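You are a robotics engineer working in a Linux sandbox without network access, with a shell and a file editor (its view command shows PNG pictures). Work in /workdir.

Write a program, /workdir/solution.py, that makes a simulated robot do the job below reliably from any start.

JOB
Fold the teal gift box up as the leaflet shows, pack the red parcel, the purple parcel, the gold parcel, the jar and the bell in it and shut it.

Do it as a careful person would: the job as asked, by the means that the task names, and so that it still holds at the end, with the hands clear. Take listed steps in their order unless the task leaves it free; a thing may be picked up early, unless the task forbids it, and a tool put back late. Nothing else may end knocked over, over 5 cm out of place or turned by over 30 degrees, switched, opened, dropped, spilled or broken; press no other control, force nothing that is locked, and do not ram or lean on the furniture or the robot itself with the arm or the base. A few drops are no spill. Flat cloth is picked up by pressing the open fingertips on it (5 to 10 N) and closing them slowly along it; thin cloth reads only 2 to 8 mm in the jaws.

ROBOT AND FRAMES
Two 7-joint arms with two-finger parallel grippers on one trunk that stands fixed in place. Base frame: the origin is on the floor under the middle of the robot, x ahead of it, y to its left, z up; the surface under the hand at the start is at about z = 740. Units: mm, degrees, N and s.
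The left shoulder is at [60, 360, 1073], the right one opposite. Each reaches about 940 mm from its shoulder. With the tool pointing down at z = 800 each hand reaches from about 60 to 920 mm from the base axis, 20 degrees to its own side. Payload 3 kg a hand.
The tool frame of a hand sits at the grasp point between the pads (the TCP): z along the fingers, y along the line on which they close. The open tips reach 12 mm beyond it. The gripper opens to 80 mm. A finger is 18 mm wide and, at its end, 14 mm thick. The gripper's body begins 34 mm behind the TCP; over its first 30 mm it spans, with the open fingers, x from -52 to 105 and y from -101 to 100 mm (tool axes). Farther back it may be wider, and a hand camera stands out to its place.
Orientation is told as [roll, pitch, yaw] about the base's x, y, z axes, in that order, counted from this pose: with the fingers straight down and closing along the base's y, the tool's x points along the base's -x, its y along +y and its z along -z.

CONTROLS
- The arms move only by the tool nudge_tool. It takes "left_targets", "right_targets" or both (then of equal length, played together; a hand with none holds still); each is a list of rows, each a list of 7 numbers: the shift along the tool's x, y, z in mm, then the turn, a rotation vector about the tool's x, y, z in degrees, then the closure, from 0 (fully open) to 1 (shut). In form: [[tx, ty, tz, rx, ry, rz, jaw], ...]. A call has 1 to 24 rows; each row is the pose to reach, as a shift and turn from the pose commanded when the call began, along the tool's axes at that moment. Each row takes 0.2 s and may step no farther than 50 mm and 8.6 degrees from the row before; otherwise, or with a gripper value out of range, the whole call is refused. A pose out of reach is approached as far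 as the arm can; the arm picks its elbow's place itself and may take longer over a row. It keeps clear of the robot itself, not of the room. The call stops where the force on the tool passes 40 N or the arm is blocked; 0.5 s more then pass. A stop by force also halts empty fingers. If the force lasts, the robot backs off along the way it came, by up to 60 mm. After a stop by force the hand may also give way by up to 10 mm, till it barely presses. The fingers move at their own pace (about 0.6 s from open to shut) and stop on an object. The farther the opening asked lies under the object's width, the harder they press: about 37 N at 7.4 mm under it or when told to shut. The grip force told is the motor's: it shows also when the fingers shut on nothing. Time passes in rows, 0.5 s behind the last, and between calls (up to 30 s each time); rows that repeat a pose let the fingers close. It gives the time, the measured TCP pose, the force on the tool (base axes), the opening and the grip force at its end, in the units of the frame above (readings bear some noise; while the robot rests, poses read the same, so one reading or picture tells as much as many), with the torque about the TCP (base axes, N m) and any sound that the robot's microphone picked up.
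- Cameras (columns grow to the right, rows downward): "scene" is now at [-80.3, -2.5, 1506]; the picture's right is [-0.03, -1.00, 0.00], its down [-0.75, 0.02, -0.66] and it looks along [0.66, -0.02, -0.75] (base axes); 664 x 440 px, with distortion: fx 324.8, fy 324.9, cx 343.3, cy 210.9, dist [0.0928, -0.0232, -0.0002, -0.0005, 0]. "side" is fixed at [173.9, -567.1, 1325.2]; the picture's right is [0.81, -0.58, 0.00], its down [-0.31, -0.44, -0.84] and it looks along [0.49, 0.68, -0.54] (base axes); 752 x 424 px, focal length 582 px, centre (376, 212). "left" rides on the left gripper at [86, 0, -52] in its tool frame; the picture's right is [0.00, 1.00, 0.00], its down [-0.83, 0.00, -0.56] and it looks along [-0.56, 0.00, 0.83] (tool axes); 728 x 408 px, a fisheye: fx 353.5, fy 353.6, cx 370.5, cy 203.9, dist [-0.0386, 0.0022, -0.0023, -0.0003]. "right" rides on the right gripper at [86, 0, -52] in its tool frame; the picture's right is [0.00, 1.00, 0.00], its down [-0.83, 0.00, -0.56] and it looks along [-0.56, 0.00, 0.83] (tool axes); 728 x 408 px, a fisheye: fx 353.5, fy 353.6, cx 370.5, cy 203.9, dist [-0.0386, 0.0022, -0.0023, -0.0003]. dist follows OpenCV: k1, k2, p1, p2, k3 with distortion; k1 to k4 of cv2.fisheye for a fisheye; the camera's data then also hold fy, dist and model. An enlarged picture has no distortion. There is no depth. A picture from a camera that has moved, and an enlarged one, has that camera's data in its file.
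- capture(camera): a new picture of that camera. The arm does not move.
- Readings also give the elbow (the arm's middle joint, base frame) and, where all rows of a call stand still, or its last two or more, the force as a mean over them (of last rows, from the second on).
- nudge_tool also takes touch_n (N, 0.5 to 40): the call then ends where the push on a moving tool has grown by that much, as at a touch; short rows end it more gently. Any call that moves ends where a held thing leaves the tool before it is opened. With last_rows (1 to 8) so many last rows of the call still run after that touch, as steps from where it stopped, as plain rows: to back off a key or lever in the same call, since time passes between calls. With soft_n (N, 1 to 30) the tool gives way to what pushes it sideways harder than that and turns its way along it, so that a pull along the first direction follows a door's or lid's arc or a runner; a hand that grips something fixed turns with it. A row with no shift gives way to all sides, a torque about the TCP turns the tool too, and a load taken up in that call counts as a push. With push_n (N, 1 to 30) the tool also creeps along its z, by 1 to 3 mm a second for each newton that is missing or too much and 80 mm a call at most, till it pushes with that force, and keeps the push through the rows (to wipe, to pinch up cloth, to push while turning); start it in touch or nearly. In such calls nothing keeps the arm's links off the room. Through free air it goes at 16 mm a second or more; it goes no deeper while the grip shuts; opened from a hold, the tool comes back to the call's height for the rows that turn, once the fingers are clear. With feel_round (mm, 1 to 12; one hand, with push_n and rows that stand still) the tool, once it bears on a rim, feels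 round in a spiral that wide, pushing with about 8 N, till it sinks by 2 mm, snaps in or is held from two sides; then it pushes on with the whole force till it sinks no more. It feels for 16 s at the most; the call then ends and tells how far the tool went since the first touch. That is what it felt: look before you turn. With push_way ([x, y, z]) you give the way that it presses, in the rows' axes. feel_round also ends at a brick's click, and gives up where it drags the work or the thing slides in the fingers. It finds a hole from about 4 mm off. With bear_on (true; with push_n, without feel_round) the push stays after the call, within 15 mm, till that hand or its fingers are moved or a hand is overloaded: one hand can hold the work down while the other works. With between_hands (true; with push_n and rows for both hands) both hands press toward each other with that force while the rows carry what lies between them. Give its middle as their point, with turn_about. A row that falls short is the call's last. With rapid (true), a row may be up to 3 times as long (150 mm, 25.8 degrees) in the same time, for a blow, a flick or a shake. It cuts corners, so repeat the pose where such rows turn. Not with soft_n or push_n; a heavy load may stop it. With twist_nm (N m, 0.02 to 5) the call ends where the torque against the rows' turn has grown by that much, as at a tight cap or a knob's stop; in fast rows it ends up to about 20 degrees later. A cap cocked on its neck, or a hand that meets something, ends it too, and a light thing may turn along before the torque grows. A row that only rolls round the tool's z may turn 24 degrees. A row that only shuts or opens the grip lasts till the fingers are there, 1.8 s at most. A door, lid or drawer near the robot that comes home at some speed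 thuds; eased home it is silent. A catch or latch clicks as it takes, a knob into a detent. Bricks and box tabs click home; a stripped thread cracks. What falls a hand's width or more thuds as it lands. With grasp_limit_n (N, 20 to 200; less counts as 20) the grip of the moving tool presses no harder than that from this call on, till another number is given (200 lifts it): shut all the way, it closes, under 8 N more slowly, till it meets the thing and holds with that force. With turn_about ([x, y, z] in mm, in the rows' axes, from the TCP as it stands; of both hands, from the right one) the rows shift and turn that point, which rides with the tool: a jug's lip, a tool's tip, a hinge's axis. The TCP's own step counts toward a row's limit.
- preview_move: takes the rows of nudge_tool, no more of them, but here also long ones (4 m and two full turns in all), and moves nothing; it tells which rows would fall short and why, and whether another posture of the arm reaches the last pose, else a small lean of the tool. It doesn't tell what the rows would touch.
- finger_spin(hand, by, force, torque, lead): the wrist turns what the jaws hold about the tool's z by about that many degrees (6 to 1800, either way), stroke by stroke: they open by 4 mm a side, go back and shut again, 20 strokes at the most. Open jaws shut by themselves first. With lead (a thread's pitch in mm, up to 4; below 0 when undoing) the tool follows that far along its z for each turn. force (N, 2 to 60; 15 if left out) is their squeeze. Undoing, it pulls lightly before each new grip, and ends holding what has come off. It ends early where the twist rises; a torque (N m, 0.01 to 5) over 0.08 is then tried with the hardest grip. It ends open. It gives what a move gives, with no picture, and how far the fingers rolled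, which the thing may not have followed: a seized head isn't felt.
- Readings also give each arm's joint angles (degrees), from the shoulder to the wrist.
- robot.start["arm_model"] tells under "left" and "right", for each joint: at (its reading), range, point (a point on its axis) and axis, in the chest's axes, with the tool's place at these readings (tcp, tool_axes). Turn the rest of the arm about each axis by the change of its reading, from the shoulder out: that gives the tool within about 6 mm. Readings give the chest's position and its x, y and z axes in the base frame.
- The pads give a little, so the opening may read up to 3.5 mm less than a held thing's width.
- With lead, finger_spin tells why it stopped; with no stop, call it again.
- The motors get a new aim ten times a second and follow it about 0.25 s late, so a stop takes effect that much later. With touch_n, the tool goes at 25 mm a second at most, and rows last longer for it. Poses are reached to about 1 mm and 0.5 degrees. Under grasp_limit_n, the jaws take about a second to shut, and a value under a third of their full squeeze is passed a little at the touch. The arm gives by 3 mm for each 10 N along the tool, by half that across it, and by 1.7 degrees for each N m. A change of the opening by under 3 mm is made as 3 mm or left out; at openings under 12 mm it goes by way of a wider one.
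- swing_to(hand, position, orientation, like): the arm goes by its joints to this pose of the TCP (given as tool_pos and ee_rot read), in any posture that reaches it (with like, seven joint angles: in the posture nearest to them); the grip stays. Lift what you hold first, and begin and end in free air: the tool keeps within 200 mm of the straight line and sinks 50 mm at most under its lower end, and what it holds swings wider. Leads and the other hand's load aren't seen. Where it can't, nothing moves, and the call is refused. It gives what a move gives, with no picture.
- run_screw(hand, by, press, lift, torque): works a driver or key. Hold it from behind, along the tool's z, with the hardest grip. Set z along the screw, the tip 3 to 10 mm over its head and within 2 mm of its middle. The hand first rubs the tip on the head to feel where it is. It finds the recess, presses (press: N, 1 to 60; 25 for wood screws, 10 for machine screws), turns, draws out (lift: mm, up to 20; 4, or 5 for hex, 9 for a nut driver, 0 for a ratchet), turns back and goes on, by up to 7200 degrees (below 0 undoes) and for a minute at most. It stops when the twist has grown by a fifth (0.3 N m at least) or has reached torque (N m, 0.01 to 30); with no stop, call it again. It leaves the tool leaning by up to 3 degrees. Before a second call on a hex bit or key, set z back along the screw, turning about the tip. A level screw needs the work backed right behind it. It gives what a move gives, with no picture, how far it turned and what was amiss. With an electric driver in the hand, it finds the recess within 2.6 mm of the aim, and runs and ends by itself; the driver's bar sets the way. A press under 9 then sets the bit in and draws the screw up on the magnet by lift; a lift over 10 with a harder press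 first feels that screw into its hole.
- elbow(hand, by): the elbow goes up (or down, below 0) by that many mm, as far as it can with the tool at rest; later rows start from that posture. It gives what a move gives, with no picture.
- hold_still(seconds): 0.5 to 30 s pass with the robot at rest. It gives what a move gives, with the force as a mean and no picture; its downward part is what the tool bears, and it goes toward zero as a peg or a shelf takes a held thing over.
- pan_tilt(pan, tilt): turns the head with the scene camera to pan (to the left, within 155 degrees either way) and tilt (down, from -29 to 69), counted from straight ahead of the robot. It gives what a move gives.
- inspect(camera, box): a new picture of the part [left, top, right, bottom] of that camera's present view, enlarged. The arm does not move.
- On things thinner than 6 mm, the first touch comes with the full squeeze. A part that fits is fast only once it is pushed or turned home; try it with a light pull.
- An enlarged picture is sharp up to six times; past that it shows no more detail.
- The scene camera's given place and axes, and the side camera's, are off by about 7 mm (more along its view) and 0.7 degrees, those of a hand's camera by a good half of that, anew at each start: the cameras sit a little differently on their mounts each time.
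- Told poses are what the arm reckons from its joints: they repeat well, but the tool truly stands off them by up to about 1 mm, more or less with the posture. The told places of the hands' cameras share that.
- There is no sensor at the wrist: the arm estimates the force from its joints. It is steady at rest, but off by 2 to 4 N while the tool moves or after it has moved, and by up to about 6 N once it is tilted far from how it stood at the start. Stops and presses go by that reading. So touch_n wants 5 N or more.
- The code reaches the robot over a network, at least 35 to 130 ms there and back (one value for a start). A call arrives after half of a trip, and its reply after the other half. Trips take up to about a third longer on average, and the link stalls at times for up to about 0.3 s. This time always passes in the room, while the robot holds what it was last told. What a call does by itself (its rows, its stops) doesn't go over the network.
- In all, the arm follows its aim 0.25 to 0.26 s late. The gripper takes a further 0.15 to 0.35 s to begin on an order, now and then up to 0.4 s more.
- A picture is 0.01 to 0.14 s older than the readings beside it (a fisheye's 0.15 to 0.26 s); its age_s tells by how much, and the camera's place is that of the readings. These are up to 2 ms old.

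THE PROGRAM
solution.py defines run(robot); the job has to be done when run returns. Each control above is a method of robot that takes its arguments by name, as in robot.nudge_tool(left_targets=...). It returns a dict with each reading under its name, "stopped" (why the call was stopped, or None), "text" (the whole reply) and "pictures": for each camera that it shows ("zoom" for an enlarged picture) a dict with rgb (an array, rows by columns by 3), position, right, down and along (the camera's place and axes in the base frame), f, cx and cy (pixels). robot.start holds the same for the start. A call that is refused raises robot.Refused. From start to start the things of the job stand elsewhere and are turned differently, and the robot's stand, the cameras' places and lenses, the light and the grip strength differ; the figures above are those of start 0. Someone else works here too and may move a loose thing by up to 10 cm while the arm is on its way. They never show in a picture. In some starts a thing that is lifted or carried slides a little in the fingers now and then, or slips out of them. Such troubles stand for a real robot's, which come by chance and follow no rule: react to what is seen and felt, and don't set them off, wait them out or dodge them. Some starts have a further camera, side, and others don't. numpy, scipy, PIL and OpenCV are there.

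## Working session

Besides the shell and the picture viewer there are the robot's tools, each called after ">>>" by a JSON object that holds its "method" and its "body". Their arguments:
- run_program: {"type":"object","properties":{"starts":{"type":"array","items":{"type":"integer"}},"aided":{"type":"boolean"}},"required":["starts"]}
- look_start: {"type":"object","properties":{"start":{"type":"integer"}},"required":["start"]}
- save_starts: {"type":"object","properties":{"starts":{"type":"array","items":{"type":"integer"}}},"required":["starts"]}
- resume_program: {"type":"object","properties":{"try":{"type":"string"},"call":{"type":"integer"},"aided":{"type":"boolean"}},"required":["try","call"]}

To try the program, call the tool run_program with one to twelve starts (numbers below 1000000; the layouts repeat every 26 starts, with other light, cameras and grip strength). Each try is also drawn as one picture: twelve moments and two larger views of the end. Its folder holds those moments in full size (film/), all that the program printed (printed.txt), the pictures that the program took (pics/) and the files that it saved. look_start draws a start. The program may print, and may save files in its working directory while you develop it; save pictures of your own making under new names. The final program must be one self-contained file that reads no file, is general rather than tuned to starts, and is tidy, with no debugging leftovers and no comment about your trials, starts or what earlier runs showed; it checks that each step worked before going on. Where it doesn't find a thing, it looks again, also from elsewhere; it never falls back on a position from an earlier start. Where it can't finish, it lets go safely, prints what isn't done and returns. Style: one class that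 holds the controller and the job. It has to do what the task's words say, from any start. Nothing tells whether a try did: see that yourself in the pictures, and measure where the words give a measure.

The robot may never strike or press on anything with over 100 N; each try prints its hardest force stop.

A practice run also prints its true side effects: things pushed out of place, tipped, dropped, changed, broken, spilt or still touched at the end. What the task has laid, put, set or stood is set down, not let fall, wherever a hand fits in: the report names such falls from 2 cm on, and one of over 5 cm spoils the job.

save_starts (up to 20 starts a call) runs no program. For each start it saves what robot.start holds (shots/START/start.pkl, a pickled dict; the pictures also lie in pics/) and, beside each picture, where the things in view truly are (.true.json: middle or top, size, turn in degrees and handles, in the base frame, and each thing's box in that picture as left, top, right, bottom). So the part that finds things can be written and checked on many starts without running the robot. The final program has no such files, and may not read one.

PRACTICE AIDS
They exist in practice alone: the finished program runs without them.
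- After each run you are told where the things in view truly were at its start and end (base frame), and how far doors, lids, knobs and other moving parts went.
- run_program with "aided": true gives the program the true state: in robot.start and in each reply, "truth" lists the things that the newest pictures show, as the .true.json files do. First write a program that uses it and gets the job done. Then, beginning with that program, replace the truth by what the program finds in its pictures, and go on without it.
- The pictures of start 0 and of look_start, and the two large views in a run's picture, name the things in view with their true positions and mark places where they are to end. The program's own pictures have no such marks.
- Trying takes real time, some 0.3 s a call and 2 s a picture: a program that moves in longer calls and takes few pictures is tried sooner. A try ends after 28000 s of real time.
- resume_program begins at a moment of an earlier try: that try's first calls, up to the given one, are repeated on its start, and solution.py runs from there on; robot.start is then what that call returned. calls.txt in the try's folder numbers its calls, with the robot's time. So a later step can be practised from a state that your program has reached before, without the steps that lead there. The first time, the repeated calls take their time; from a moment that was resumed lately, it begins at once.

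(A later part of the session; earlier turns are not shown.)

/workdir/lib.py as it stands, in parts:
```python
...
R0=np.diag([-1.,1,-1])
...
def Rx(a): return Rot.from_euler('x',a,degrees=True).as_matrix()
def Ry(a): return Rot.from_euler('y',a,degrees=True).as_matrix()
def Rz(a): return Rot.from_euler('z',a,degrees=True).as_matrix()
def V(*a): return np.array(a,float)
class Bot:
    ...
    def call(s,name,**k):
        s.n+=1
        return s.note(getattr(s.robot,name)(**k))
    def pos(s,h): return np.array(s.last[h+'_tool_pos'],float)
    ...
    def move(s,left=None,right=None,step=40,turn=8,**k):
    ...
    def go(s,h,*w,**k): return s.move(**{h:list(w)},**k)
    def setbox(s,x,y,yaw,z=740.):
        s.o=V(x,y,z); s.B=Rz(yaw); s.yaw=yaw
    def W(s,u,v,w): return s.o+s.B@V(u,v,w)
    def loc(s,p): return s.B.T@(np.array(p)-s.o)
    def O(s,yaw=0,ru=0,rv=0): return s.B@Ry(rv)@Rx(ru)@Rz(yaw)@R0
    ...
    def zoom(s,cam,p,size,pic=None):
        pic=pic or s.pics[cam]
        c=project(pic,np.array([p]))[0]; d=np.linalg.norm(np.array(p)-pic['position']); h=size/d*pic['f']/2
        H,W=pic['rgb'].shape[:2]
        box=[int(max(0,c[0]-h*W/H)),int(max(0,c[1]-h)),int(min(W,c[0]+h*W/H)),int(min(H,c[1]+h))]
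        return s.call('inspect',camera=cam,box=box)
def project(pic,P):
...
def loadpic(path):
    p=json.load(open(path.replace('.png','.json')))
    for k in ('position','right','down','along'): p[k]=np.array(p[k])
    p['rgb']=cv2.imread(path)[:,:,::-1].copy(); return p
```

```bash
cd /workdir; cat > arm.py <<'E'
from lib import *
class Arm:
    def __init__(s,m,chest):
        s.at=np.radians(m['at']); s.rng=np.radians(m['range']); s.pt=np.array(m['point'])+chest; s.ax=np.array(m['axis']); s.ax/=np.linalg.norm(s.ax,axis=1)[:,None]
        s.tcp=np.array(m['tcp'])+chest; s.R=Rot.from_matrix(np.array(m['tool_axes']).T).as_matrix()
        s.K=[np.array([[0,-a[2],a[1]],[a[2],0,-a[0]],[-a[1],a[0],0]]) for a in s.ax]
    def fk(s,q):
        R=np.eye(3); t=np.zeros(3); P=[]; A=[]
        for i in range(7):
            P.append(R@s.pt[i]+t); A.append(R@s.ax[i]); d=q[i]-s.at[i]; K=s.K[i]
            Ri=np.eye(3)+np.sin(d)*K+(1-np.cos(d))*K@K
            t=t+R@(s.pt[i]-Ri@s.pt[i]); R=R@Ri
        return R@s.tcp+t,R@s.R,np.array(P),np.array(A)
E
cat > solution.py <<'E'
import sys,os
sys.path.insert(0,'/workdir')
from lib import *
def run(robot):
    b=Bot(robot); log=[]
    t=b.truth['teal gift box']; b.setbox(*t['centre'][:2],t['yaw'])
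    def rec(h):
        log.append((h,b.pos(h),b.R(h),np.array(b.last[h+'_joint angles']),np.array(b.last[h+'_elbow'])))
        print(h,b.loc(b.pos(h)),np.array(b.last[h+'_joint angles']),np.array(b.last[h+'_elbow']))
    b.go('right',(V(450,-400,1000),))
    for p,o in (((127,0,100),(-90,0,0)),((127,0,60),(-90,-20,0)),((127,0,60),(-90,20,0)),((127,0,60),(-90,0,0)),((-127,0,60),(-90,0,0)),((0,250,60),(0,0,0)),((0,250,80),(0,-30,0)),((0,0,100),(0,30,0)),((0,0,60),(0,0,0)),((0,0,80),(-180,0,0)),((0,0,80),(-180,0,-30)),((0,0,80),(-90,0,0)),((0,0,80),(0,0,0)),((0,0,80),(90,0,0)),((0,0,80),(0,0,0))):
        b.go('left',(b.W(*p),b.O(*o))); rec('left')
    b.go('left',(V(450,450,1000),))
    for p,o in (((-100,-40,100),(0,0,0)),((-100,-40,100),(90,0,0)),((-100,-40,100),(90,30,0)),((-100,-40,100),(90,0,0)),((-100,-40,100),(180,0,0)),((-100,-40,100),(226,0,0)),((-100,-40,100),(226,20,-20)),((0,-40,100),(180,30,0)),((100,-40,100),(90,0,0)),((100,-40,100),(0,0,0)),((0,-40,100),(-60,0,0)),((0,-40,100),(-90,30,0))):
        b.go('right',(b.W(*p),b.O(*o))); rec('right')
        if o[0] in (90,226): b.call('capture',camera='side'); b.call('capture',camera='scene')
    r=robot.preview_move(right_targets=[[0,0,0,0,0,40,0]]); print(r)
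    pickle.dump(log,open('log.pkl','wb'))
E
```

```text
(no output)
```

>>> {"method": "run_program", "body": {"starts": [0], "aided": true}}

```text
start 0: the program ran to its end; ended at 69 s after 43 calls; force stops 0; side effects: none; picture: runs/014_start0/film.png
truly, at the start (base frame, mm): teal gift box middle [568.0, 123.0, 741.0], turned 4.0 degrees; red parcel middle [501.0, -100.0, 757.0], turned 152.0 degrees; teal gift box inside top [568.0, 125.0, 743.0], turned 4.0 degrees; purple parcel middle [614.0, -102.0, 757.0], turned -93.0 degrees; gold parcel middle [708.0, -207.0, 757.0], turned -125.0 degrees; jar middle [551.0, -200.0, 756.0], turned 7.0 degrees; bell middle [725.0, -69.0, 757.0], turned 180.0 degrees; teal gift box right back ear middle [705.0, 229.0, 741.0], turned to 0.0 degrees (shut 90.0, open 0.0); red saddle middle [598.0, -345.0, 760.0], turned -5.0 degrees; teal gift box back wall middle [561.0, 220.0, 741.0], turned to -0.0 degrees (shut 90.0, open 0.0); teal gift box right lid wing middle [688.0, 323.0, 741.0], turned to 0.0 degrees (shut 90.0, open 0.0); teal gift box lid middle [555.0, 311.0, 741.0], turned to 0.0 degrees (shut 90.0, open 0.0); teal gift box right side middle [712.0, 133.0, 741.0], turned to 0.0 degrees (shut 90.0, open 0.0); wooden elephant middle [714.0, -452.0, 791.0], turned -86.0 degrees; red wheel with axle middle [598.0, -470.0, 768.0], turned -69.0 degrees; yellow seat middle [503.0, -345.0, 751.0], turned 3.0 degrees
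truly, at the end (base frame, mm): teal gift box middle [568.0, 123.0, 741.0], turned 4.0 degrees; red parcel middle [501.0, -100.0, 757.0], turned 152.0 degrees; teal gift box inside top [568.0, 125.0, 743.0], turned 4.0 degrees; purple parcel middle [614.0, -102.0, 757.0], turned -93.0 degrees; gold parcel middle [708.0, -207.0, 757.0], turned -125.0 degrees; jar middle [551.0, -200.0, 756.0], turned 7.0 degrees; bell middle [725.0, -69.0, 757.0], turned 180.0 degrees; teal gift box front wall middle [575.0, 27.0, 741.0], turned to -0.0 degrees (shut 90.0, open 0.0); teal gift box wall top middle [576.0, 1.0, 741.0], turned to -0.0 degrees (shut 90.0, open 0.0); teal gift box inner wall middle [578.0, -24.0, 741.0], turned to -0.0 degrees (shut 90.0, open 0.0); teal gift box back wall middle [561.0, 220.0, 741.0], turned to -0.0 degrees (shut 90.0, open 0.0); teal gift box left side middle [424.0, 113.0, 741.0], turned to 0.0 degrees (shut 90.0, open 0.0); teal gift box right side middle [712.0, 133.0, 741.0], turned to 0.0 degrees (shut 90.0, open 0.0); teal gift box left front ear middle [431.0, 14.0, 741.0], turned to -0.0 degrees (shut 90.0, open 0.0); teal gift box right front ear middle [718.0, 34.0, 741.0], turned to -0.0 degrees (shut 90.0, open 0.0); teal gift box left back ear middle [418.0, 209.0, 741.0], turned to 0.0 degrees (shut 90.0, open 0.0)
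truly, parts that move: teal gift box right back ear turns from 90 (shut) to 0 (open) degrees: 0 at the start, 0 to 0 on the way, 0 at the end; teal gift box back wall turns from 90 (shut) to 0 (open) degrees: -0 at the start, -0 to -0 on the way, -0 at the end; teal gift box right lid wing turns from 90 (shut) to 0 (open) degrees: 0 at the start, 0 to 0 on the way, 0 at the end; teal gift box lid turns from 90 (shut) to 0 (open) degrees: 0 at the start, 0 to 0 on the way, 0 at the end; teal gift box right side turns from 90 (shut) to 0 (open) degrees: 0 at the start, 0 to 0 on the way, 0 at the end; teal gift box right front ear turns from 90 (shut) to 0 (open) degrees: -0 at the start, -0 to -0 on the way, -0 at the end; teal gift box front wall turns from 90 (shut) to 0 (open) degrees: -0 at the start, -0 to -0 on the way, -0 at the end; teal gift box wall top turns from 90 (shut) to 0 (open) degrees: -0 at the start, -0 to -0 on the way, -0 at the end
.0]}, {'name': 'teal gift box inside', 'top': [568.0, 125.0, 743.0], 'size': [216.0, 111.0], 'yaw': 4.0}, {'name': 'purple parcel', 'centre': [614.0, -102.0, 757.0], 'size': [101.0, 50.0, 34.0], 'yaw': -93.0, 'tilt': 0, 'foot_top_z': [740.0, 774.0]}, {'name': 'gold parcel', 'centre': [708.0, -207.0, 757.0], 'size': [101.0, 50.0, 34.0], 'yaw': -125.0, 'tilt': 0, 'foot_top_z': [740.0, 774.0]}, {'name': 'jar', 'centre': [551.0, -200.0, 756.0], 'size': [41.0, 41.0, 33.0], 'yaw': 7.0, 'tilt': 0, 'foot_top_z': [740.0, 773.0]}, {'name': 'bell', 'centre': [725.0, -69.0, 757.0], 'size': [40.0, 40.0, 34.0], 'yaw': 180.0, 'tilt': 0, 'foot_top_z': [740.0, 774.0]}, {'name': 'teal gift box front wall', 'centre': [575.0, 27.0, 741.0], 'moves': 'turns', 'axis': [-1.0, -0.07, 0.0], 'pivot': [573.0, 49.0, 741.0], 'now': -0.0, 'shut_open':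 [90.0, 0.0]}, {'name': 'teal gift box wall top', 'centre': [576.0, 1.0, 741.0], 'moves': 'turns', 'axis': [-1.0, -0.07, 0.0], 'pivot': [576.0, 4.0, 741.0], 'now': -0.0, 'shut_open': [90.0, 0.0]}, {'name': 'teal gift box inner wall', 'centre': [578.0, -24.0, 741.0], 'handles': [[579.0, -39.0, 741.0]], 'moves': 'turns', 'axis': [-1.0, -0.07, 0.0], 'pivot': [577.0, -2.0, 741.0], 'now': -0.0, 'shut_open': [90.0, 0.0]}, {'name': 'teal gift box back wall', 'centre': [561.0, 220.0, 741.0], 'moves': 'turns', 'axis': [1.0, 0.07, 0.0], 'pivot': [563.0, 197.0, 741.0], 'now': -0.0, 'shut_open': [90.0, 0.0]}, {'name': 'teal gift box left side', 'centre': [424.0, 113.0, 741.0], 'moves': 'turns', 'axis': [-0.07, 1.0, 0.0], 'pivot': [447.0, 115.0, 741.0], 'now': 0.0, 'shut_open': [90.0, 0.0]}, {'name': 'teal gift box right side', 'centre': [712.0, 133.0, 741.0], 'moves': 'turns', 'axis': [0.07, -1.0, 0.0], 'pivot': [689.0, 132.0, 741.0], 'now': 0.0, 'shut_open': [90.0, 0.0]}, {'name': 'teal gift box left front ear', 'centre': [431.0, 14.0, 741.0], 'handles': [[442.0, -7.0, 741.0]], 'moves': 'turns', 'axis': [-1.0, -0.07, 0.0], 'pivot': [428.0, 43.0, 741.0], 'now': -0.0, 'shut_open': [90.0, 0.0]}, {'name': 'teal gift box right front ear', 'centre': [718.0, 34.0, 741.0], 'handles': [[716.0, 12.0, 741.0]], 'moves': 'turns', 'axis': [-1.0, -0.07, 0.0], 'pivot': [717.0, 63.0, 741.0], 'now': -0.0, 'shut_open': [90.0, 0.0]}, {'name': 'teal gift box left back ear', 'centre': [418.0, 209.0, 741.0], 'handles': [[425.0, 229.0, 741.0]], 'moves': 'turns', 'axis': [1.0, 0.07, 0.0], 'pivot': [419.0, 184.0, 741.0], 'now': 0.0, 'shut_open': [90.0, 0.0]}], 'pictures': {}}
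```

```bash
cd /workdir; ./p | cut -c1-420; ./m 1 '*s[ic]*' 3 600
```

```text
/workdir/runs/014_start0
left [127.    0.3  99.7] [  4.7  40.2  17.   97.4 -15.7  44.7 -56.9] [ 321.1  314.  1264.1]
left [127.2   0.3  60. ] [-10.4  46.7  29.6 102.8  -3.4  29.4 -73.2] [ 342.1  370.1 1236.9]
left [126.9  -0.2  59.8] [ 19.1  48.1   5.6  86.3 -25.9  58.2 -46.6] [ 330.8  257.1 1223. ]
left [127.   -0.2  60.5] [  6.8  44.2  14.5  96.5 -15.8  41.2 -56.8] [ 333.   306.9 1243.9]
left [-126.9    1.2   59.7] [ 12.6  18.5  16.9 145.  -18.5  17.9 -39.7] [ 225.8  298.1 1348.2]
left [ -0.2 250.3  59.8] [  1.9  21.2  -2.9 138.3   2.7  20.5   0.6] [ 250.9  358.1 1338.2]
left [ -0.2 250.4  80.2] [-29.5  21.7  21.8 134.7  40.9  34.6 -41.3] [ 238.9  426.1 1337.9]
left [  0.8   0.4 100.5] [ 36.7  31.1  -5.6 110.2 -24.9  59.6  52.6] [ 251.9  227.  1301. ]
left [-0.1  0.  60.1] [ 19.   28.8   5.6 124.2  -5.8  27.2  33. ] [ 269.   279.9 1310. ]
left [ 0.3  0.1 79.8] [ -16.1   34.    39.7  122.6  -37.8   35.9 -125.6] [ 295.1  373.  1298.7]
left [ 0.4 -0.  80.2] [  8.   26.4  13.3 127.3 -95.8  17.2 -65.7] [ 268.1  312.  1320. ]
left [ 0.   0.  80.2] [ -2.9  29.2  26.6 123.7 -24.   32.2 -44.6] [ 280.1  333.9 1313.2]
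left [ 0.6  0.5 79.8] [ 15.   26.3   9.3 124.6  -8.   29.5  34.5] [ 261.9  291.9 1320.1]
left [ 0.1  0.7 80.2] [ 33.8  26.2  -8.4 124.6   7.1  29.8 114.1] [ 242.8  251.9 1321. ]
left [-0.1  0.2 80.7] [ 16.2  26.1   8.4 124.7  -7.4  29.7  34. ] [ 261.   289.1 1321.1]
right [-99.9 -39.3  99.8] [ 29.8  29.6  17.  115.9 -13.7  36.6  52. ] [ 243.  -227.  1308.9]
right [-99.6 -39.5 100.1] [ 14.9  33.4  32.4 115.1 -28.2  39.4 -28.7] [ 272.8 -257.9 1299.1]
right [-99.8 -39.1  99.8] [ -8.5  41.8  48.5 127.7 -19.9   8.8 -46.9] [ 318.  -336.  1272.1]
right [-99.7 -39.3 100.5] [ 15.8  32.8  31.3 115.5 -26.7  38.5 -29.6] [ 270.  -255.8 1299.7]
right [-99.9 -39.8 100.4] [   1.5   40.2   47.   114.   -42.5   44.5 -110.1] [ 304.9 -292.9 1278. ]
right [-100.1  -39.4  100.2] [  -3.8   44.8   53.4  113.1  -49.5   48.3 -152.5] [ 322.1 -310.9 1262.1]
right [-99.5 -39.9 100.2] [   0.9   36.9   38.1  122.2  -88.7   11.5 -119.7] [ 300.9 -304.8 1286.9]
right [ -0.3 -39.7  99.9] [ -15.4   59.5   55.9  107.4  -40.5   25.9 -129.7] [ 363.1 -372.9 1193. ]
right [ 99.9 -40.2  99.7] [ 20.5  57.5  24.4  68.2 -23.9  59.2 -46.9] [ 336.  -220.9 1179. ]
right [100.2 -39.9 100. ] [ 29.2  55.   10.7  68.9 -10.3  57.   37.1] [ 319.2 -198.  1188. ]
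right [  0.6 -40.1  99.9] [40.7 39.   0.3 97.2 -0.3 43.8 97.5] [ 258.9 -188.1 1267.1]
right [ -0.2 -40.3 100. ] [ 20.9  37.5  19.6 108.2  35.4  23.9  89.8] [ 288.1 -243.9 1276. ]
{'stopped': None, 'text': 'every row is in reach', 'every row is in reach': '', 'truth': [{'name': 'teal gift box', 'centre': [568.0, 123.0, 741.0], 'size': [243.0, 148.0, 3.0], 'yaw': 4.0, 'tilt': 0, 'foot_top_z': [740.0, 743.0]}, {'name': 'red parcel', 'centre': [501.0, -100.0, 757.0], 'size': [101.0, 50.0, 34.0], 'yaw': 152.0, 'tilt': 0, 'foot_top_z': [740.0, 774.0]}, {'name': 'teal gift box inside', 'top': [568.0
/workdir/runs/014_start0 14
```

View /workdir/view/m.png

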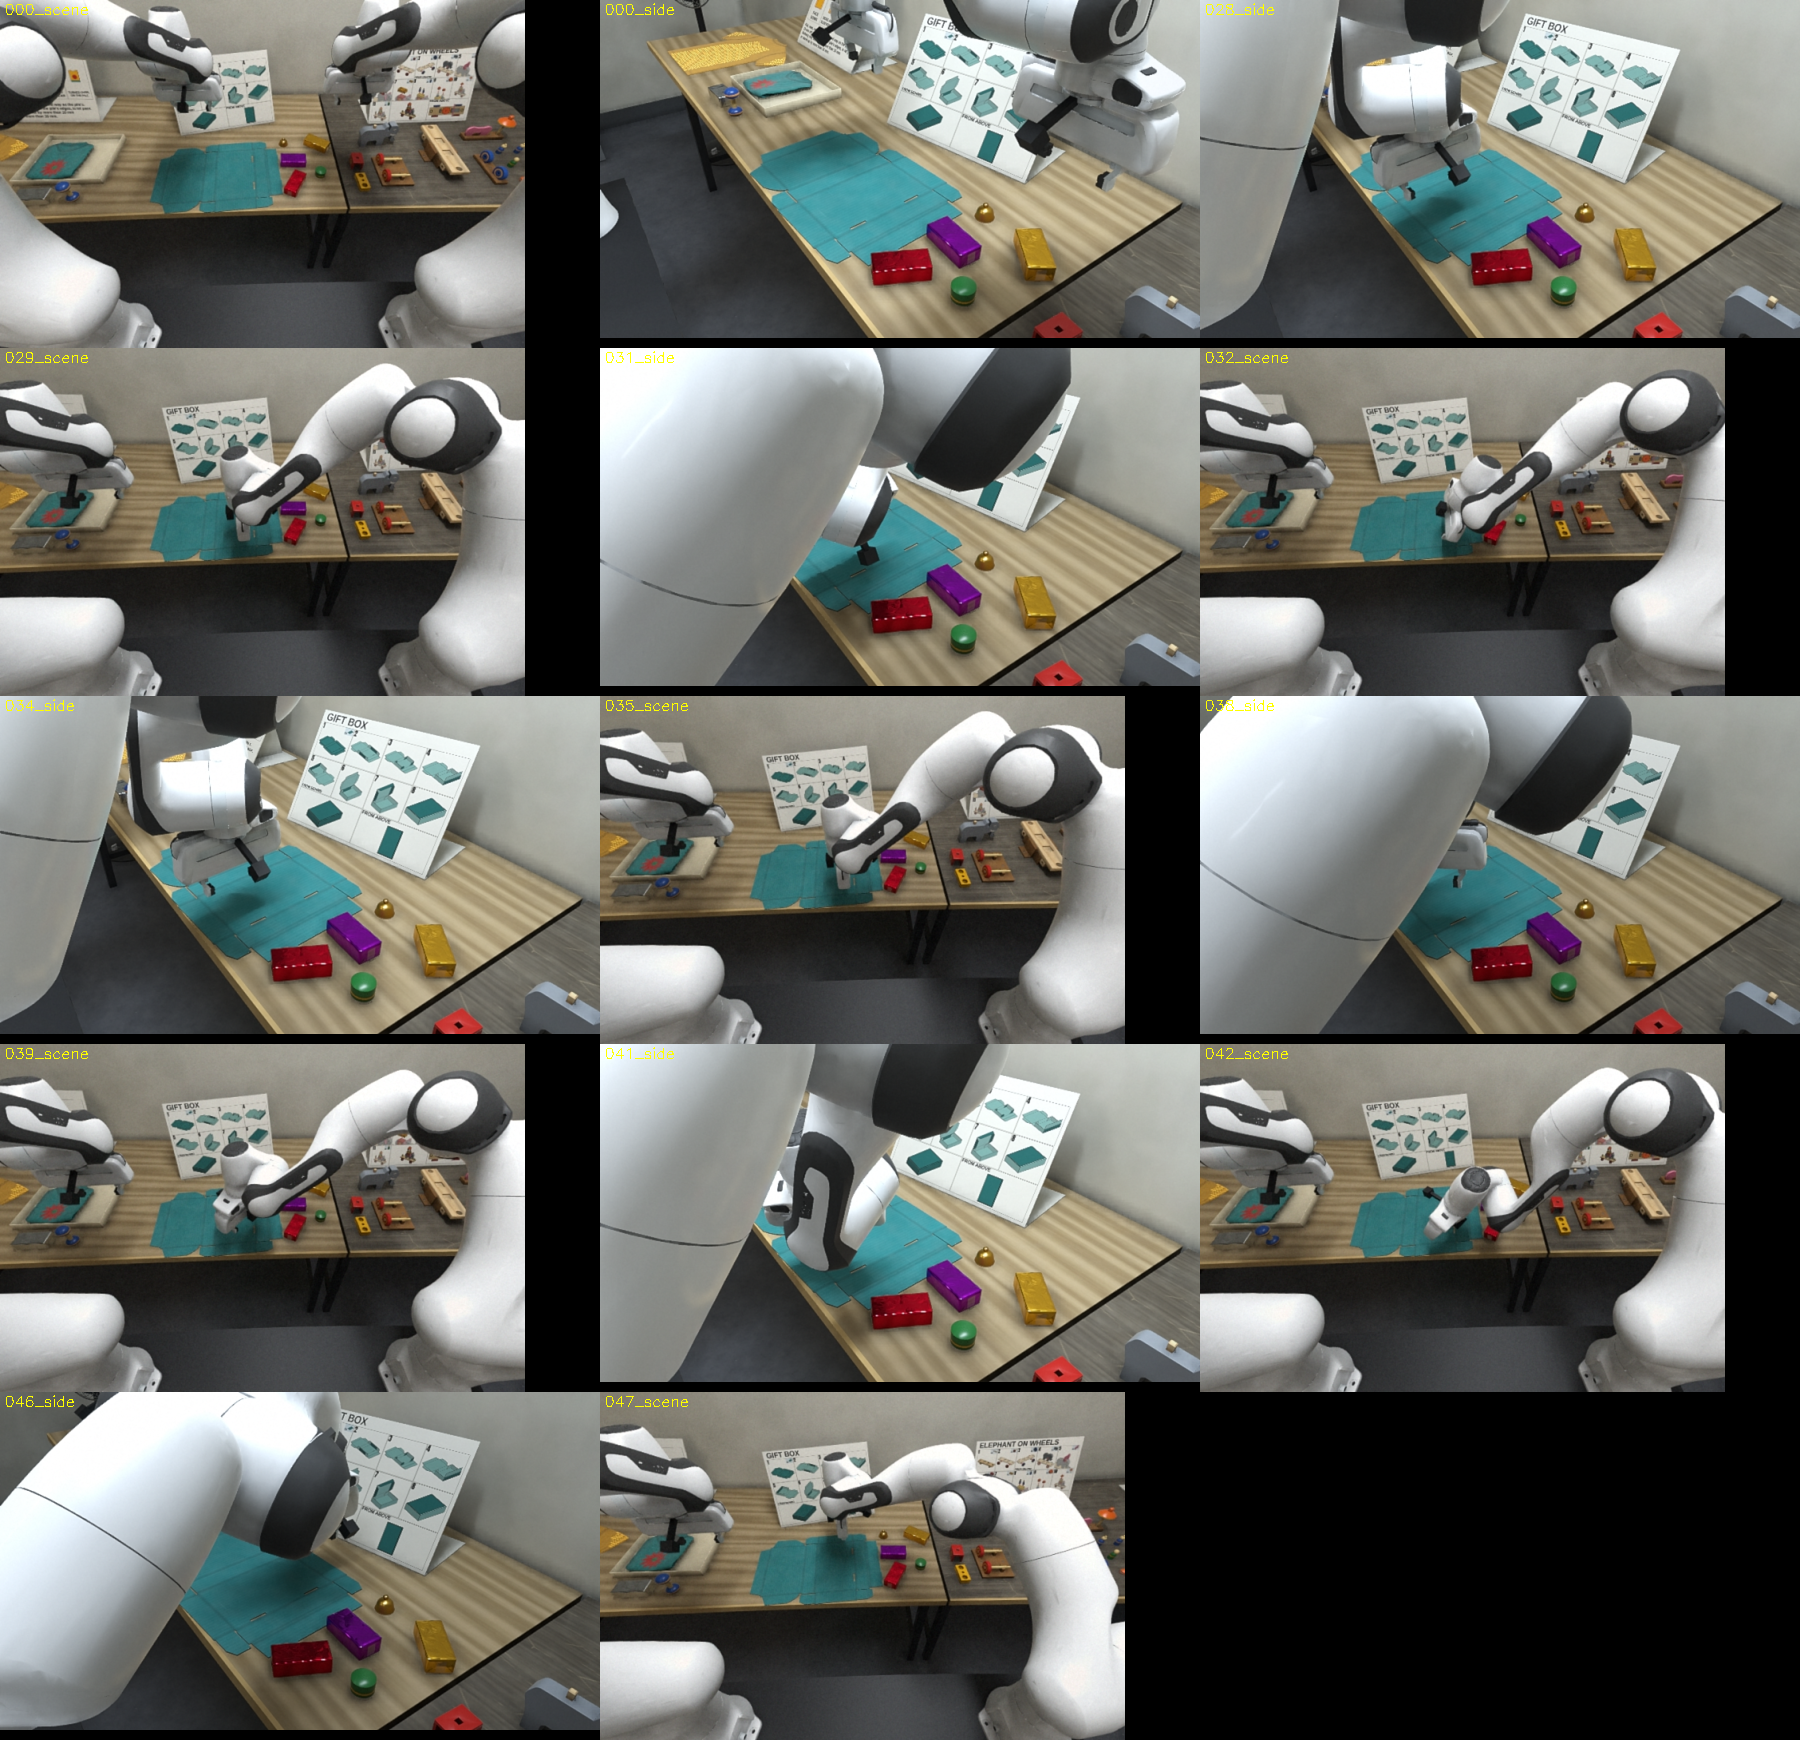

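```bash
cd /workdir; cat >> arm.py <<'E'
    def ik(s,q,p,R,pull=0.0,home=None):
        q=q.copy()
        for it in range(200):
            t,Rt,P,A=s.fk(q)
            e=np.r_[(p-t)/1000,Rot.from_matrix(R@Rt.T).as_rotvec()*0.3]
            n=np.linalg.norm(e)
            if n<3e-4: break
            J=np.vstack([np.cross(A,t-P).T/1000,A.T*0.3]); e*=min(1,0.04/n)
            Ji=J.T@np.linalg.inv(J@J.T+1e-4*np.eye(6))
            dq=Ji@e
            if pull: dq+=(np.eye(7)-Ji@J)@(home-q)*pull*min(1,n/0.04)
            q=np.clip(q+dq,s.rng[:,0],s.rng[:,1])
        return q,n*1000
E
cat > /tmp/t.py <<'E'
import sys; sys.path.insert(0,'/workdir')
from arm import *
st=pickle.load(open('shots/0/start.pkl','rb')); log=pickle.load(open('runs/014_start0/log.pkl','rb'))
for pull in (0,0.02):
  for h in ('left','right'):
    a=Arm(st['arm_model'][h],np.array(st['chest position'])); q=a.at.copy()
    if h=='right': q,_=a.ik(q,V(450,-400,1000),R0)
    out=[]
    for hh,p,R,qq,el in log:
        if hh!=h: continue
        q,e=a.ik(q,p,R,pull,a.at); out.append(np.linalg.norm(a.fk(q)[2][3]-el))
    print(pull,h,np.array(out))
E
python3 /tmp/t.py
```

```text
0 left [ 0.3  1.4  2.   2.8  2.3  3.3  2.2  5.9  6.2  6.4 13.6 12.8 10.3  8.9  8.1]
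0 right [2.2 4.2 2.3 1.3 0.6 0.2 1.5 4.2 3.2 5.2 5.  6.3]
0.02 left [0.7 0.7 0.8 0.5 2.  3.4 6.8 0.9 0.9 1.  8.  9.1 7.8 7.3 7.1]
0.02 right [ 0.3  4.2  5.6  8.8 15.9 18.2 29.  18.7 12.6 15.9 18.5 21.7]
```

```bash
cd /workdir; cat >> arm.py <<'E'
    def rods(s,q,inward):
        t,R,P,A=s.fk(q); W=P[4]; f=A[4]*np.sign(A[4]@(W-P[3])); sd=A[5]*inward; z=R[:,2]; x=R[:,0]; y=R[:,1]
        return [(P[0],P[2],65),(P[3]-55*A[3],P[3]+55*A[3],60),(W-350*f,W-190*f,58),(W-180*f+55*sd,W+95*sd,38),(W-5*sd,W+80*sd,52),(W,t-207*z,52),
                (t-250*z,t-150*z,47),(t-128*z-42*y,t-128*z+42*y,45),(t-62*z-78*y,t-62*z+78*y,30),(t-92*z-75*y,t-92*z+75*y,33),
                (t-60*z+90*x,t-100*z+30*x,22),(t-60*z-36*x,t-60*z-36*x,25),(t-10*z-48*y,t-10*z+48*y,20)]
E
cat > /tmp/t.py <<'E'
import sys; sys.path.insert(0,'/workdir')
from arm import *
st=pickle.load(open('shots/0/start.pkl','rb')); log=pickle.load(open('runs/014_start0/log.pkl','rb'))
arms={h:Arm(st['arm_model'][h],np.array(st['chest position'])) for h in ('left','right')}
rl=[l for l in log if l[0]=='right']
ims=[]
for f,q in (('000_side',None),('000_scene',None),('028_side',rl[1][3]),('029_scene',rl[1][3])):
    pic=loadpic(f'runs/014_start0/pics/{f}.png'); im=cv2.resize(pic['rgb'][:,:,::-1],None,fx=1.2,fy=1.2)
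    for h in (('left','right') if q is None else ('right',)):
        a=arms[h]; 
        for p0,p1,r in a.rods(a.at if q is None else np.radians(q),1 if h=='right' else -1):
            m=np.zeros(im.shape[:2],np.uint8)
            for k in np.linspace(0,1,12):
                p=p0+k*(p1-p0); d=(p-pic['position'])@pic['along']
                if d<100: continue
                sp=np.random.randn(300,3); sp/=np.linalg.norm(sp,axis=1)[:,None]
                c=project(pic,p+sp*r)*1.2
                if np.abs(c).max()<3000: cv2.fillConvexPoly(m,cv2.convexHull(c.astype(np.int32)),255)
            cv2.drawContours(im,cv2.findContours(m,cv2.RETR_EXTERNAL,cv2.CHAIN_APPROX_SIMPLE)[0],-1,(0,0,255),1)
    c=np.zeros((530,905,3),np.uint8); c[:im.shape[0],:im.shape[1]]=im; ims.append(c)
cv2.imwrite('view/m.png',np.vstack([np.hstack(ims[:2]),np.hstack(ims[2:])]))
E
python3 /tmp/t.py
```

```text
(no output)
```

View /workdir/view/m.png

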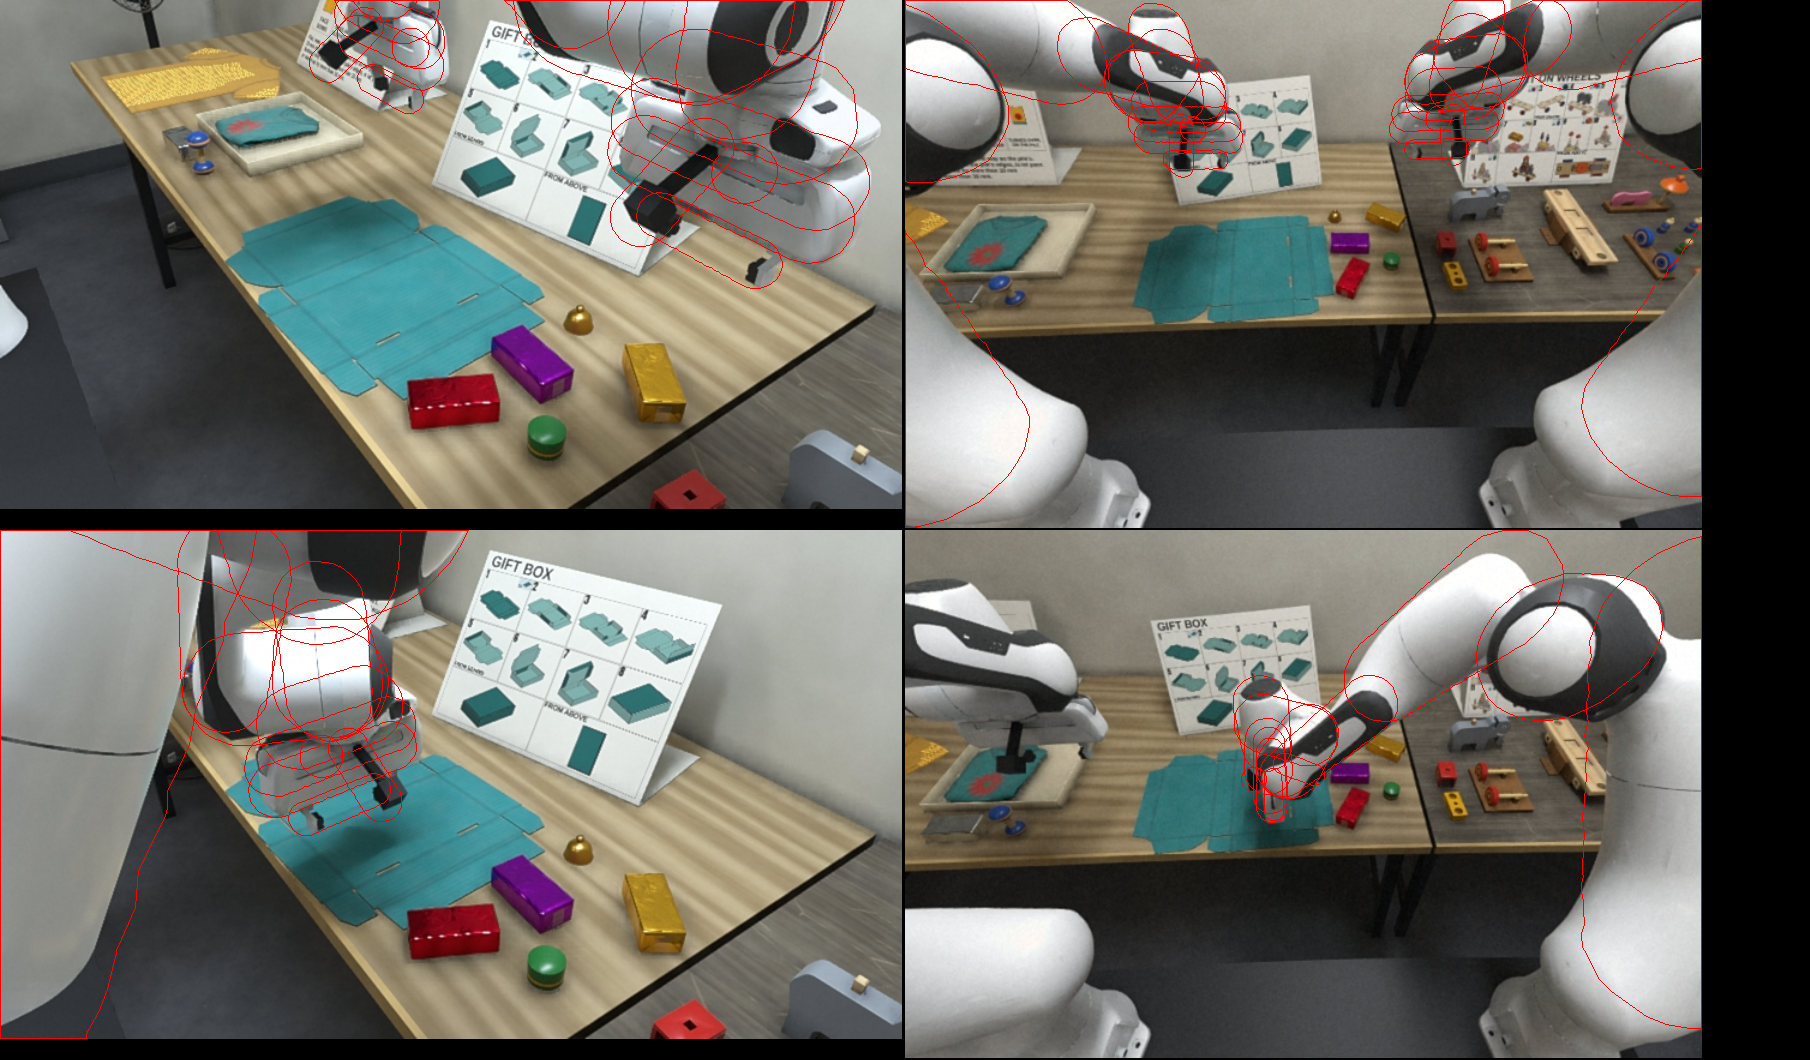

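```bash
cd /workdir
cat >> arm.py <<'E'
def balls(rods):
    C=[];r=[]
    for a,b,q in rods:
        n=int(np.linalg.norm(b-a)/25)+2; C.append(np.linspace(a,b,n)); r+=[q]*n
    return np.vstack(C),np.array(r)
def gap(A,B):
    return (np.linalg.norm(A[0][:,None]-B[0][None],axis=2)-A[1][:,None]-B[1][None]).min()
E
sed -i 's/(t-128\*z-42\*y,t-128\*z+42\*y,45)/(t-128*z-55*y,t-128*z+55*y,42)/' arm.py
cat > /tmp/t.py <<'E'
import sys; sys.path.insert(0,'/workdir')
from arm import *
def setup(s):
    st=pickle.load(open(f'shots/{s}/start.pkl','rb'))
    t=[t for t in json.load(open(f'shots/{s}/pics/000_scene.true.json'))['things'] if t['name']=='teal gift box'][0]
    b=Bot.__new__(Bot); b.setbox(*t['centre'][:2],t['yaw'])
    return b,{h:Arm(st['arm_model'][h],np.array(st['chest position'])) for h in ('left','right')}
S=[setup(s) for s in (0,1,13,18,20,21)]
def test(name,L,Rr):
    out=[]
    for b,arms in S:
        BB={}; err=0
        for h,ws in (('left',L),('right',Rr)):
            a=arms[h]; BB[h]=[]; q=a.at
            for p,o in ws:
                q,e=a.ik(q,b.W(*p),b.O(*o)); err=max(err,e); BB[h].append(balls(a.rods(q,1 if h=='right' else -1)))
        out.append(f"{min(gap(x,y) for x in BB['left'] for y in BB['right']):5.0f}{'!' if err>1 else ' '}")
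    print(name,*out)
for lv,ll in ((0,0),(30,0),(30,-15)):
  L=[((127,lv,12),(-90,ll,0)),((55,lv,30),(-90,ll,0))]
  for p,o in (((-70,-40,15),(90,0,0)),((-70,-60,15),(90,15,0)),((-100,-40,15),(0,0,0)),((-100,-40,15),(0,25,0)),((-70,-100,15),(90,0,0)),((-70,-100,15),(90,15,0)),((-70,-140,15),(90,0,0)),((-70,-140,15),(90,15,0))):
    test(f'{lv} {ll} {p} {o}',L,[(p,o)])
E
python3 /tmp/t.py
```

```text
0 0 (-70, -40, 15) (90, 0, 0)   -65    -63!   -48    -47    -80    -65 
0 0 (-70, -60, 15) (90, 15, 0)     7    -36      8      8    -33    -49 
0 0 (-100, -40, 15) (0, 0, 0)   -52    -59!   -38    -36    -70    -39 
0 0 (-100, -40, 15) (0, 25, 0)     4     -8      9     14     -6    -15 
0 0 (-70, -100, 15) (90, 0, 0)    -8    -51     10     12    -48    -64 
0 0 (-70, -100, 15) (90, 15, 0)    39      1     39     39      4    -17 
0 0 (-70, -140, 15) (90, 0, 0)    32    -14     50     52    -10    -30 
0 0 (-70, -140, 15) (90, 15, 0)    75     39     65     65     43     20 
30 0 (-70, -40, 15) (90, 0, 0)   -42    -49!   -28    -22    -75    -66 
30 0 (-70, -60, 15) (90, 15, 0)    30    -13     31     30    -10    -28 
30 0 (-100, -40, 15) (0, 0, 0)   -33    -53!   -20    -15    -59    -51 
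30 0 (-100, -40, 15) (0, 25, 0)    17      5     19     22      4      4 
30 0 (-70, -100, 15) (90, 0, 0)    17    -28     31     37    -25    -40 
30 0 (-70, -100, 15) (90, 15, 0)    66     25     66     60     29      8 
30 0 (-70, -140, 15) (90, 0, 0)    56     10     71     72     14     -6 
30 0 (-70, -140, 15) (90, 15, 0)   103     64     83     86     68     45 
30 -15 (-70, -40, 15) (90, 0, 0)   -20    -12!   -39     -3    -38    -40 
30 -15 (-70, -60, 15) (90, 15, 0)    44     23     27     44     28     20 
30 -15 (-100, -40, 15) (0, 0, 0)   -10    -12!   -18      4    -19    -20 
30 -15 (-100, -40, 15) (0, 25, 0)    29     29     29     29     29     29 
30 -15 (-70, -100, 15) (90, 0, 0)    38      9     13     57     14      6 
30 -15 (-70, -100, 15) (90, 15, 0)    80     60     65     78     66     54 
30 -15 (-70, -140, 15) (90, 0, 0)    78     46     50     89     52     41 
30 -15 (-70, -140, 15) (90, 15, 0)   118     98     82    103    105     91 
```

```bash
cd /workdir; python3 - <<'E'
import re
s=open('/tmp/t.py').read()
s=s[:s.index('for lv,ll')].replace('b.O(*o)','b.B@Rz(o[0])@Ry(o[1])@R0').replace("q,e=a.ik(q,b.W(*p),","q,e=a.ik(a.ik(q,b.W(*p),b.B@Rz(o[0]/2)@R0)[0] if q is a.at else q,b.W(*p),")
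open('/workdir/tools/clear.py','w').write(s)
E
cat > /tmp/t.py <<'E'
exec(open('/workdir/tools/clear.py').read())
for lv,ll in ((0,0),(40,0),(40,-12)):
  L=[((127,lv,12),(-90,ll)),((55,lv,30),(-90,ll))]
  for p,o in (((-70,-40,15),(226,30)),((-70,-40,15),(250,30)),((-70,-40,15),(270,30)),((-70,-40,15),(250,40)),((-70,-80,15),(250,30)),((-70,-60,15),(60,-12))):
    test(f'{lv} {ll} {p} {o}',L,[(p,o)])
E
python3 /tmp/t.py
```

```text
0 0 (-70, -40, 15) (226, 30)   -35    -35    -35    -35    -35    -35 
0 0 (-70, -40, 15) (250, 30)   -20    -39!   -20    -26!   -20    -20 
0 0 (-70, -40, 15) (270, 30)    -3    -17!    -3    -34!    -8!   -16 
0 0 (-70, -40, 15) (250, 40)   -14    -33!   -14    -22!   -14    -14 
0 0 (-70, -80, 15) (250, 30)    -5     -5     -5     -8!    -5     -5 
0 0 (-70, -60, 15) (60, -12)    -2    -44!    -0     -0    -39    -44 
40 0 (-70, -40, 15) (226, 30)    -5     -5     -6     -5     -6     -5 
40 0 (-70, -40, 15) (250, 30)    -5    -18!    -5     -7!    -6     -5 
40 0 (-70, -40, 15) (270, 30)     5     -6!     5     -3!     1!     5 
40 0 (-70, -40, 15) (250, 40)    10    -17!    10     13!    10     10 
40 0 (-70, -80, 15) (250, 30)    28     28     28     30!    28     28 
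40 0 (-70, -60, 15) (60, -12)    30    -15!    34     34    -10    -20 
40 -12 (-70, -40, 15) (226, 30)    12     12     12     12     12     12 
40 -12 (-70, -40, 15) (250, 30)     9     -2!     9      9!     9      9 
40 -12 (-70, -40, 15) (270, 30)    16      8!    16     21!    14!    16 
40 -12 (-70, -40, 15) (250, 40)    26     11!    26     32!    26     26 
40 -12 (-70, -80, 15) (250, 30)    43     43     43     47!    43     44 
40 -12 (-70, -60, 15) (60, -12)    45     16!    45     45     22     16 
```

```bash
cd /workdir; cat > /tmp/t.py <<'E'
exec(open('/workdir/tools/clear.py').read())
for lv,ll in ((30,-12),(45,-12),(58,0),(58,-12),(45,-18)):
  for u in (127,105,80,60):
    test(f'{lv} {ll} {u}',[((u,lv,30),(-90,ll))],[((-u,-lv,30),(90,ll))])
E
python3 /tmp/t.py
```

```text
30 -12 127    60     58     66     70     49     24 
30 -12 105    41     37!    41     41     31     12 
30 -12 80    21     -3     26     26     -2     -7 
30 -12 60    11    -14!    11     11    -16!   -30 
45 -12 127    79     72     86     92     70     42 
45 -12 105    63     47     68     68     48     33 
45 -12 80    47     20     56     56     22     17 
45 -12 60    36      4     36     36      7!    -6 
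58 0 127    54     28     65     69     13     -9 
58 0 105    30      4     43     47     -1    -24 
58 0 80     5    -21!    26     28    -24    -45 
58 0 60    -1    -19!    24     25    -43    -56 
58 -12 127    97     87    103    111     87     59 
58 -12 105    83     64     92     92     65     52 
58 -12 80    70     42!    79     79     44     37 
58 -12 60    59     28     59     59     32     17 
45 -18 127   101     96    101    102     96     81 
45 -18 105    79     74     79     79     74     75 
45 -18 80    68     57     68     68     59     54 
45 -18 60    48     43     48     48     32!    35 
```

```bash
cd /workdir; cat > prim.py <<'E'
from lib import *
sin=lambda a:np.sin(np.radians(a)); cos=lambda a:np.cos(np.radians(a))
J=lambda w:float(np.clip(1-w/80,0,1))
UP=V(0,0,1)
def turn(ax,a): return Rot.from_rotvec(np.array(ax,float)*np.radians(a)).as_matrix()
class Job(Bot):
    def locate(s):
        t=s.truth['teal gift box']; s.setbox(*t['centre'][:2],t['yaw'])
    def ang(s,n): return s.truth[n]['now']
    def g(s,h): return s.last[h+'_grip_force']
    def T(s,psi,lean=0,roll=0): return Rz(psi)@Ry(lean)@Rx(roll)@R0
    def at(s,p,R,w=None,off=(0,0,0)):
        return (s.W(*(V(*p)-R@V(*off))),s.B@R,None if w is None else J(w))
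    def tip(s,h,off): return s.loc(s.pos(h)+s.R(h)@V(*off))
E
cat > solution.py <<'E'
import sys,os
sys.path.insert(0,'/workdir')
from prim import *
def run(robot):
    b=Job(robot); b.pics=robot.start['pictures']; b.locate()
    L=45.7; HH={'left':1,'right':-1}; lean=12
    def Rof(sg,roll): return turn((0,sg,0),roll)@b.T(-90*sg,-lean)
    def off(sg,w):
        R=Rof(sg,0); return V(6*np.sign(-R[2,0]),w/2*np.sign(R[0,1]*sg),12)
    def P(sg,r,z,w=80,roll=2.7): return b.at((sg*(121.5+r),sg*52,z),Rof(sg,roll),w,off(sg,w))
    def both(f,**k): return b.move(**{h:f(sg) for h,sg in HH.items()},**k)
    def show(t,w=80): b.show(t); print('     tips',*[b.tip(h,off(sg,w)) for h,sg in HH.items()])
    both(lambda sg:[P(sg,L+4,120)]); both(lambda sg:[P(sg,L+4,15)]); both(lambda sg:[P(sg,L+4,3)],step=5); show('above')
    both(lambda sg:[P(sg,L+4,-1)],step=2); show('down')
    both(lambda sg:[P(sg,L+4,0.8)],step=2); show('hover')
    c=2.0
    both(lambda sg:[P(sg,L-c,0.8)],step=2); show('squeeze')
    def arc(sg,a,c): return P(sg,(L-c)*cos(a)+0.7*sin(a),1.5+(L-c)*sin(a)-0.7*cos(a))
    for a0 in (0,9,18,27,36):
        both(lambda sg:[arc(sg,a,c) for a in (a0+3,a0+6,a0+9)]); show(f'a{a0+9}')
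    b.zoom('side',b.W(0,0,20),260)
    both(lambda sg:[P(sg,L+6,30)],step=5); show('rel')
    def push(sg,a):
        if a<90: return P(sg,L*cos(a)+1.5*sin(a),max(3,1.5+L*sin(a)-1.5*cos(a)-9),roll=0)
        r=L-9; return P(sg,r*cos(a)+1.5*sin(a),1.5+r*sin(a)-1.5*cos(a),roll=0)
    for top in (60,90,105,120,135,150):
        a0=min(b.ang('left side'),b.ang('right side'))-8
        both(lambda sg:[push(sg,a0)],step=10)
        both(lambda sg:[push(sg,a) for a in np.linspace(a0,top,12)]); show(f'top {top}')
        if top==120: b.call('hold_still',seconds=10); show('held')
        both(lambda sg:[push(sg,a) for a in np.linspace(top,max(10,top*0.4-10),12)]); b.show('rel')
    b.zoom('side',b.W(0,0,20),260)
E
```

```text
(no output)
```

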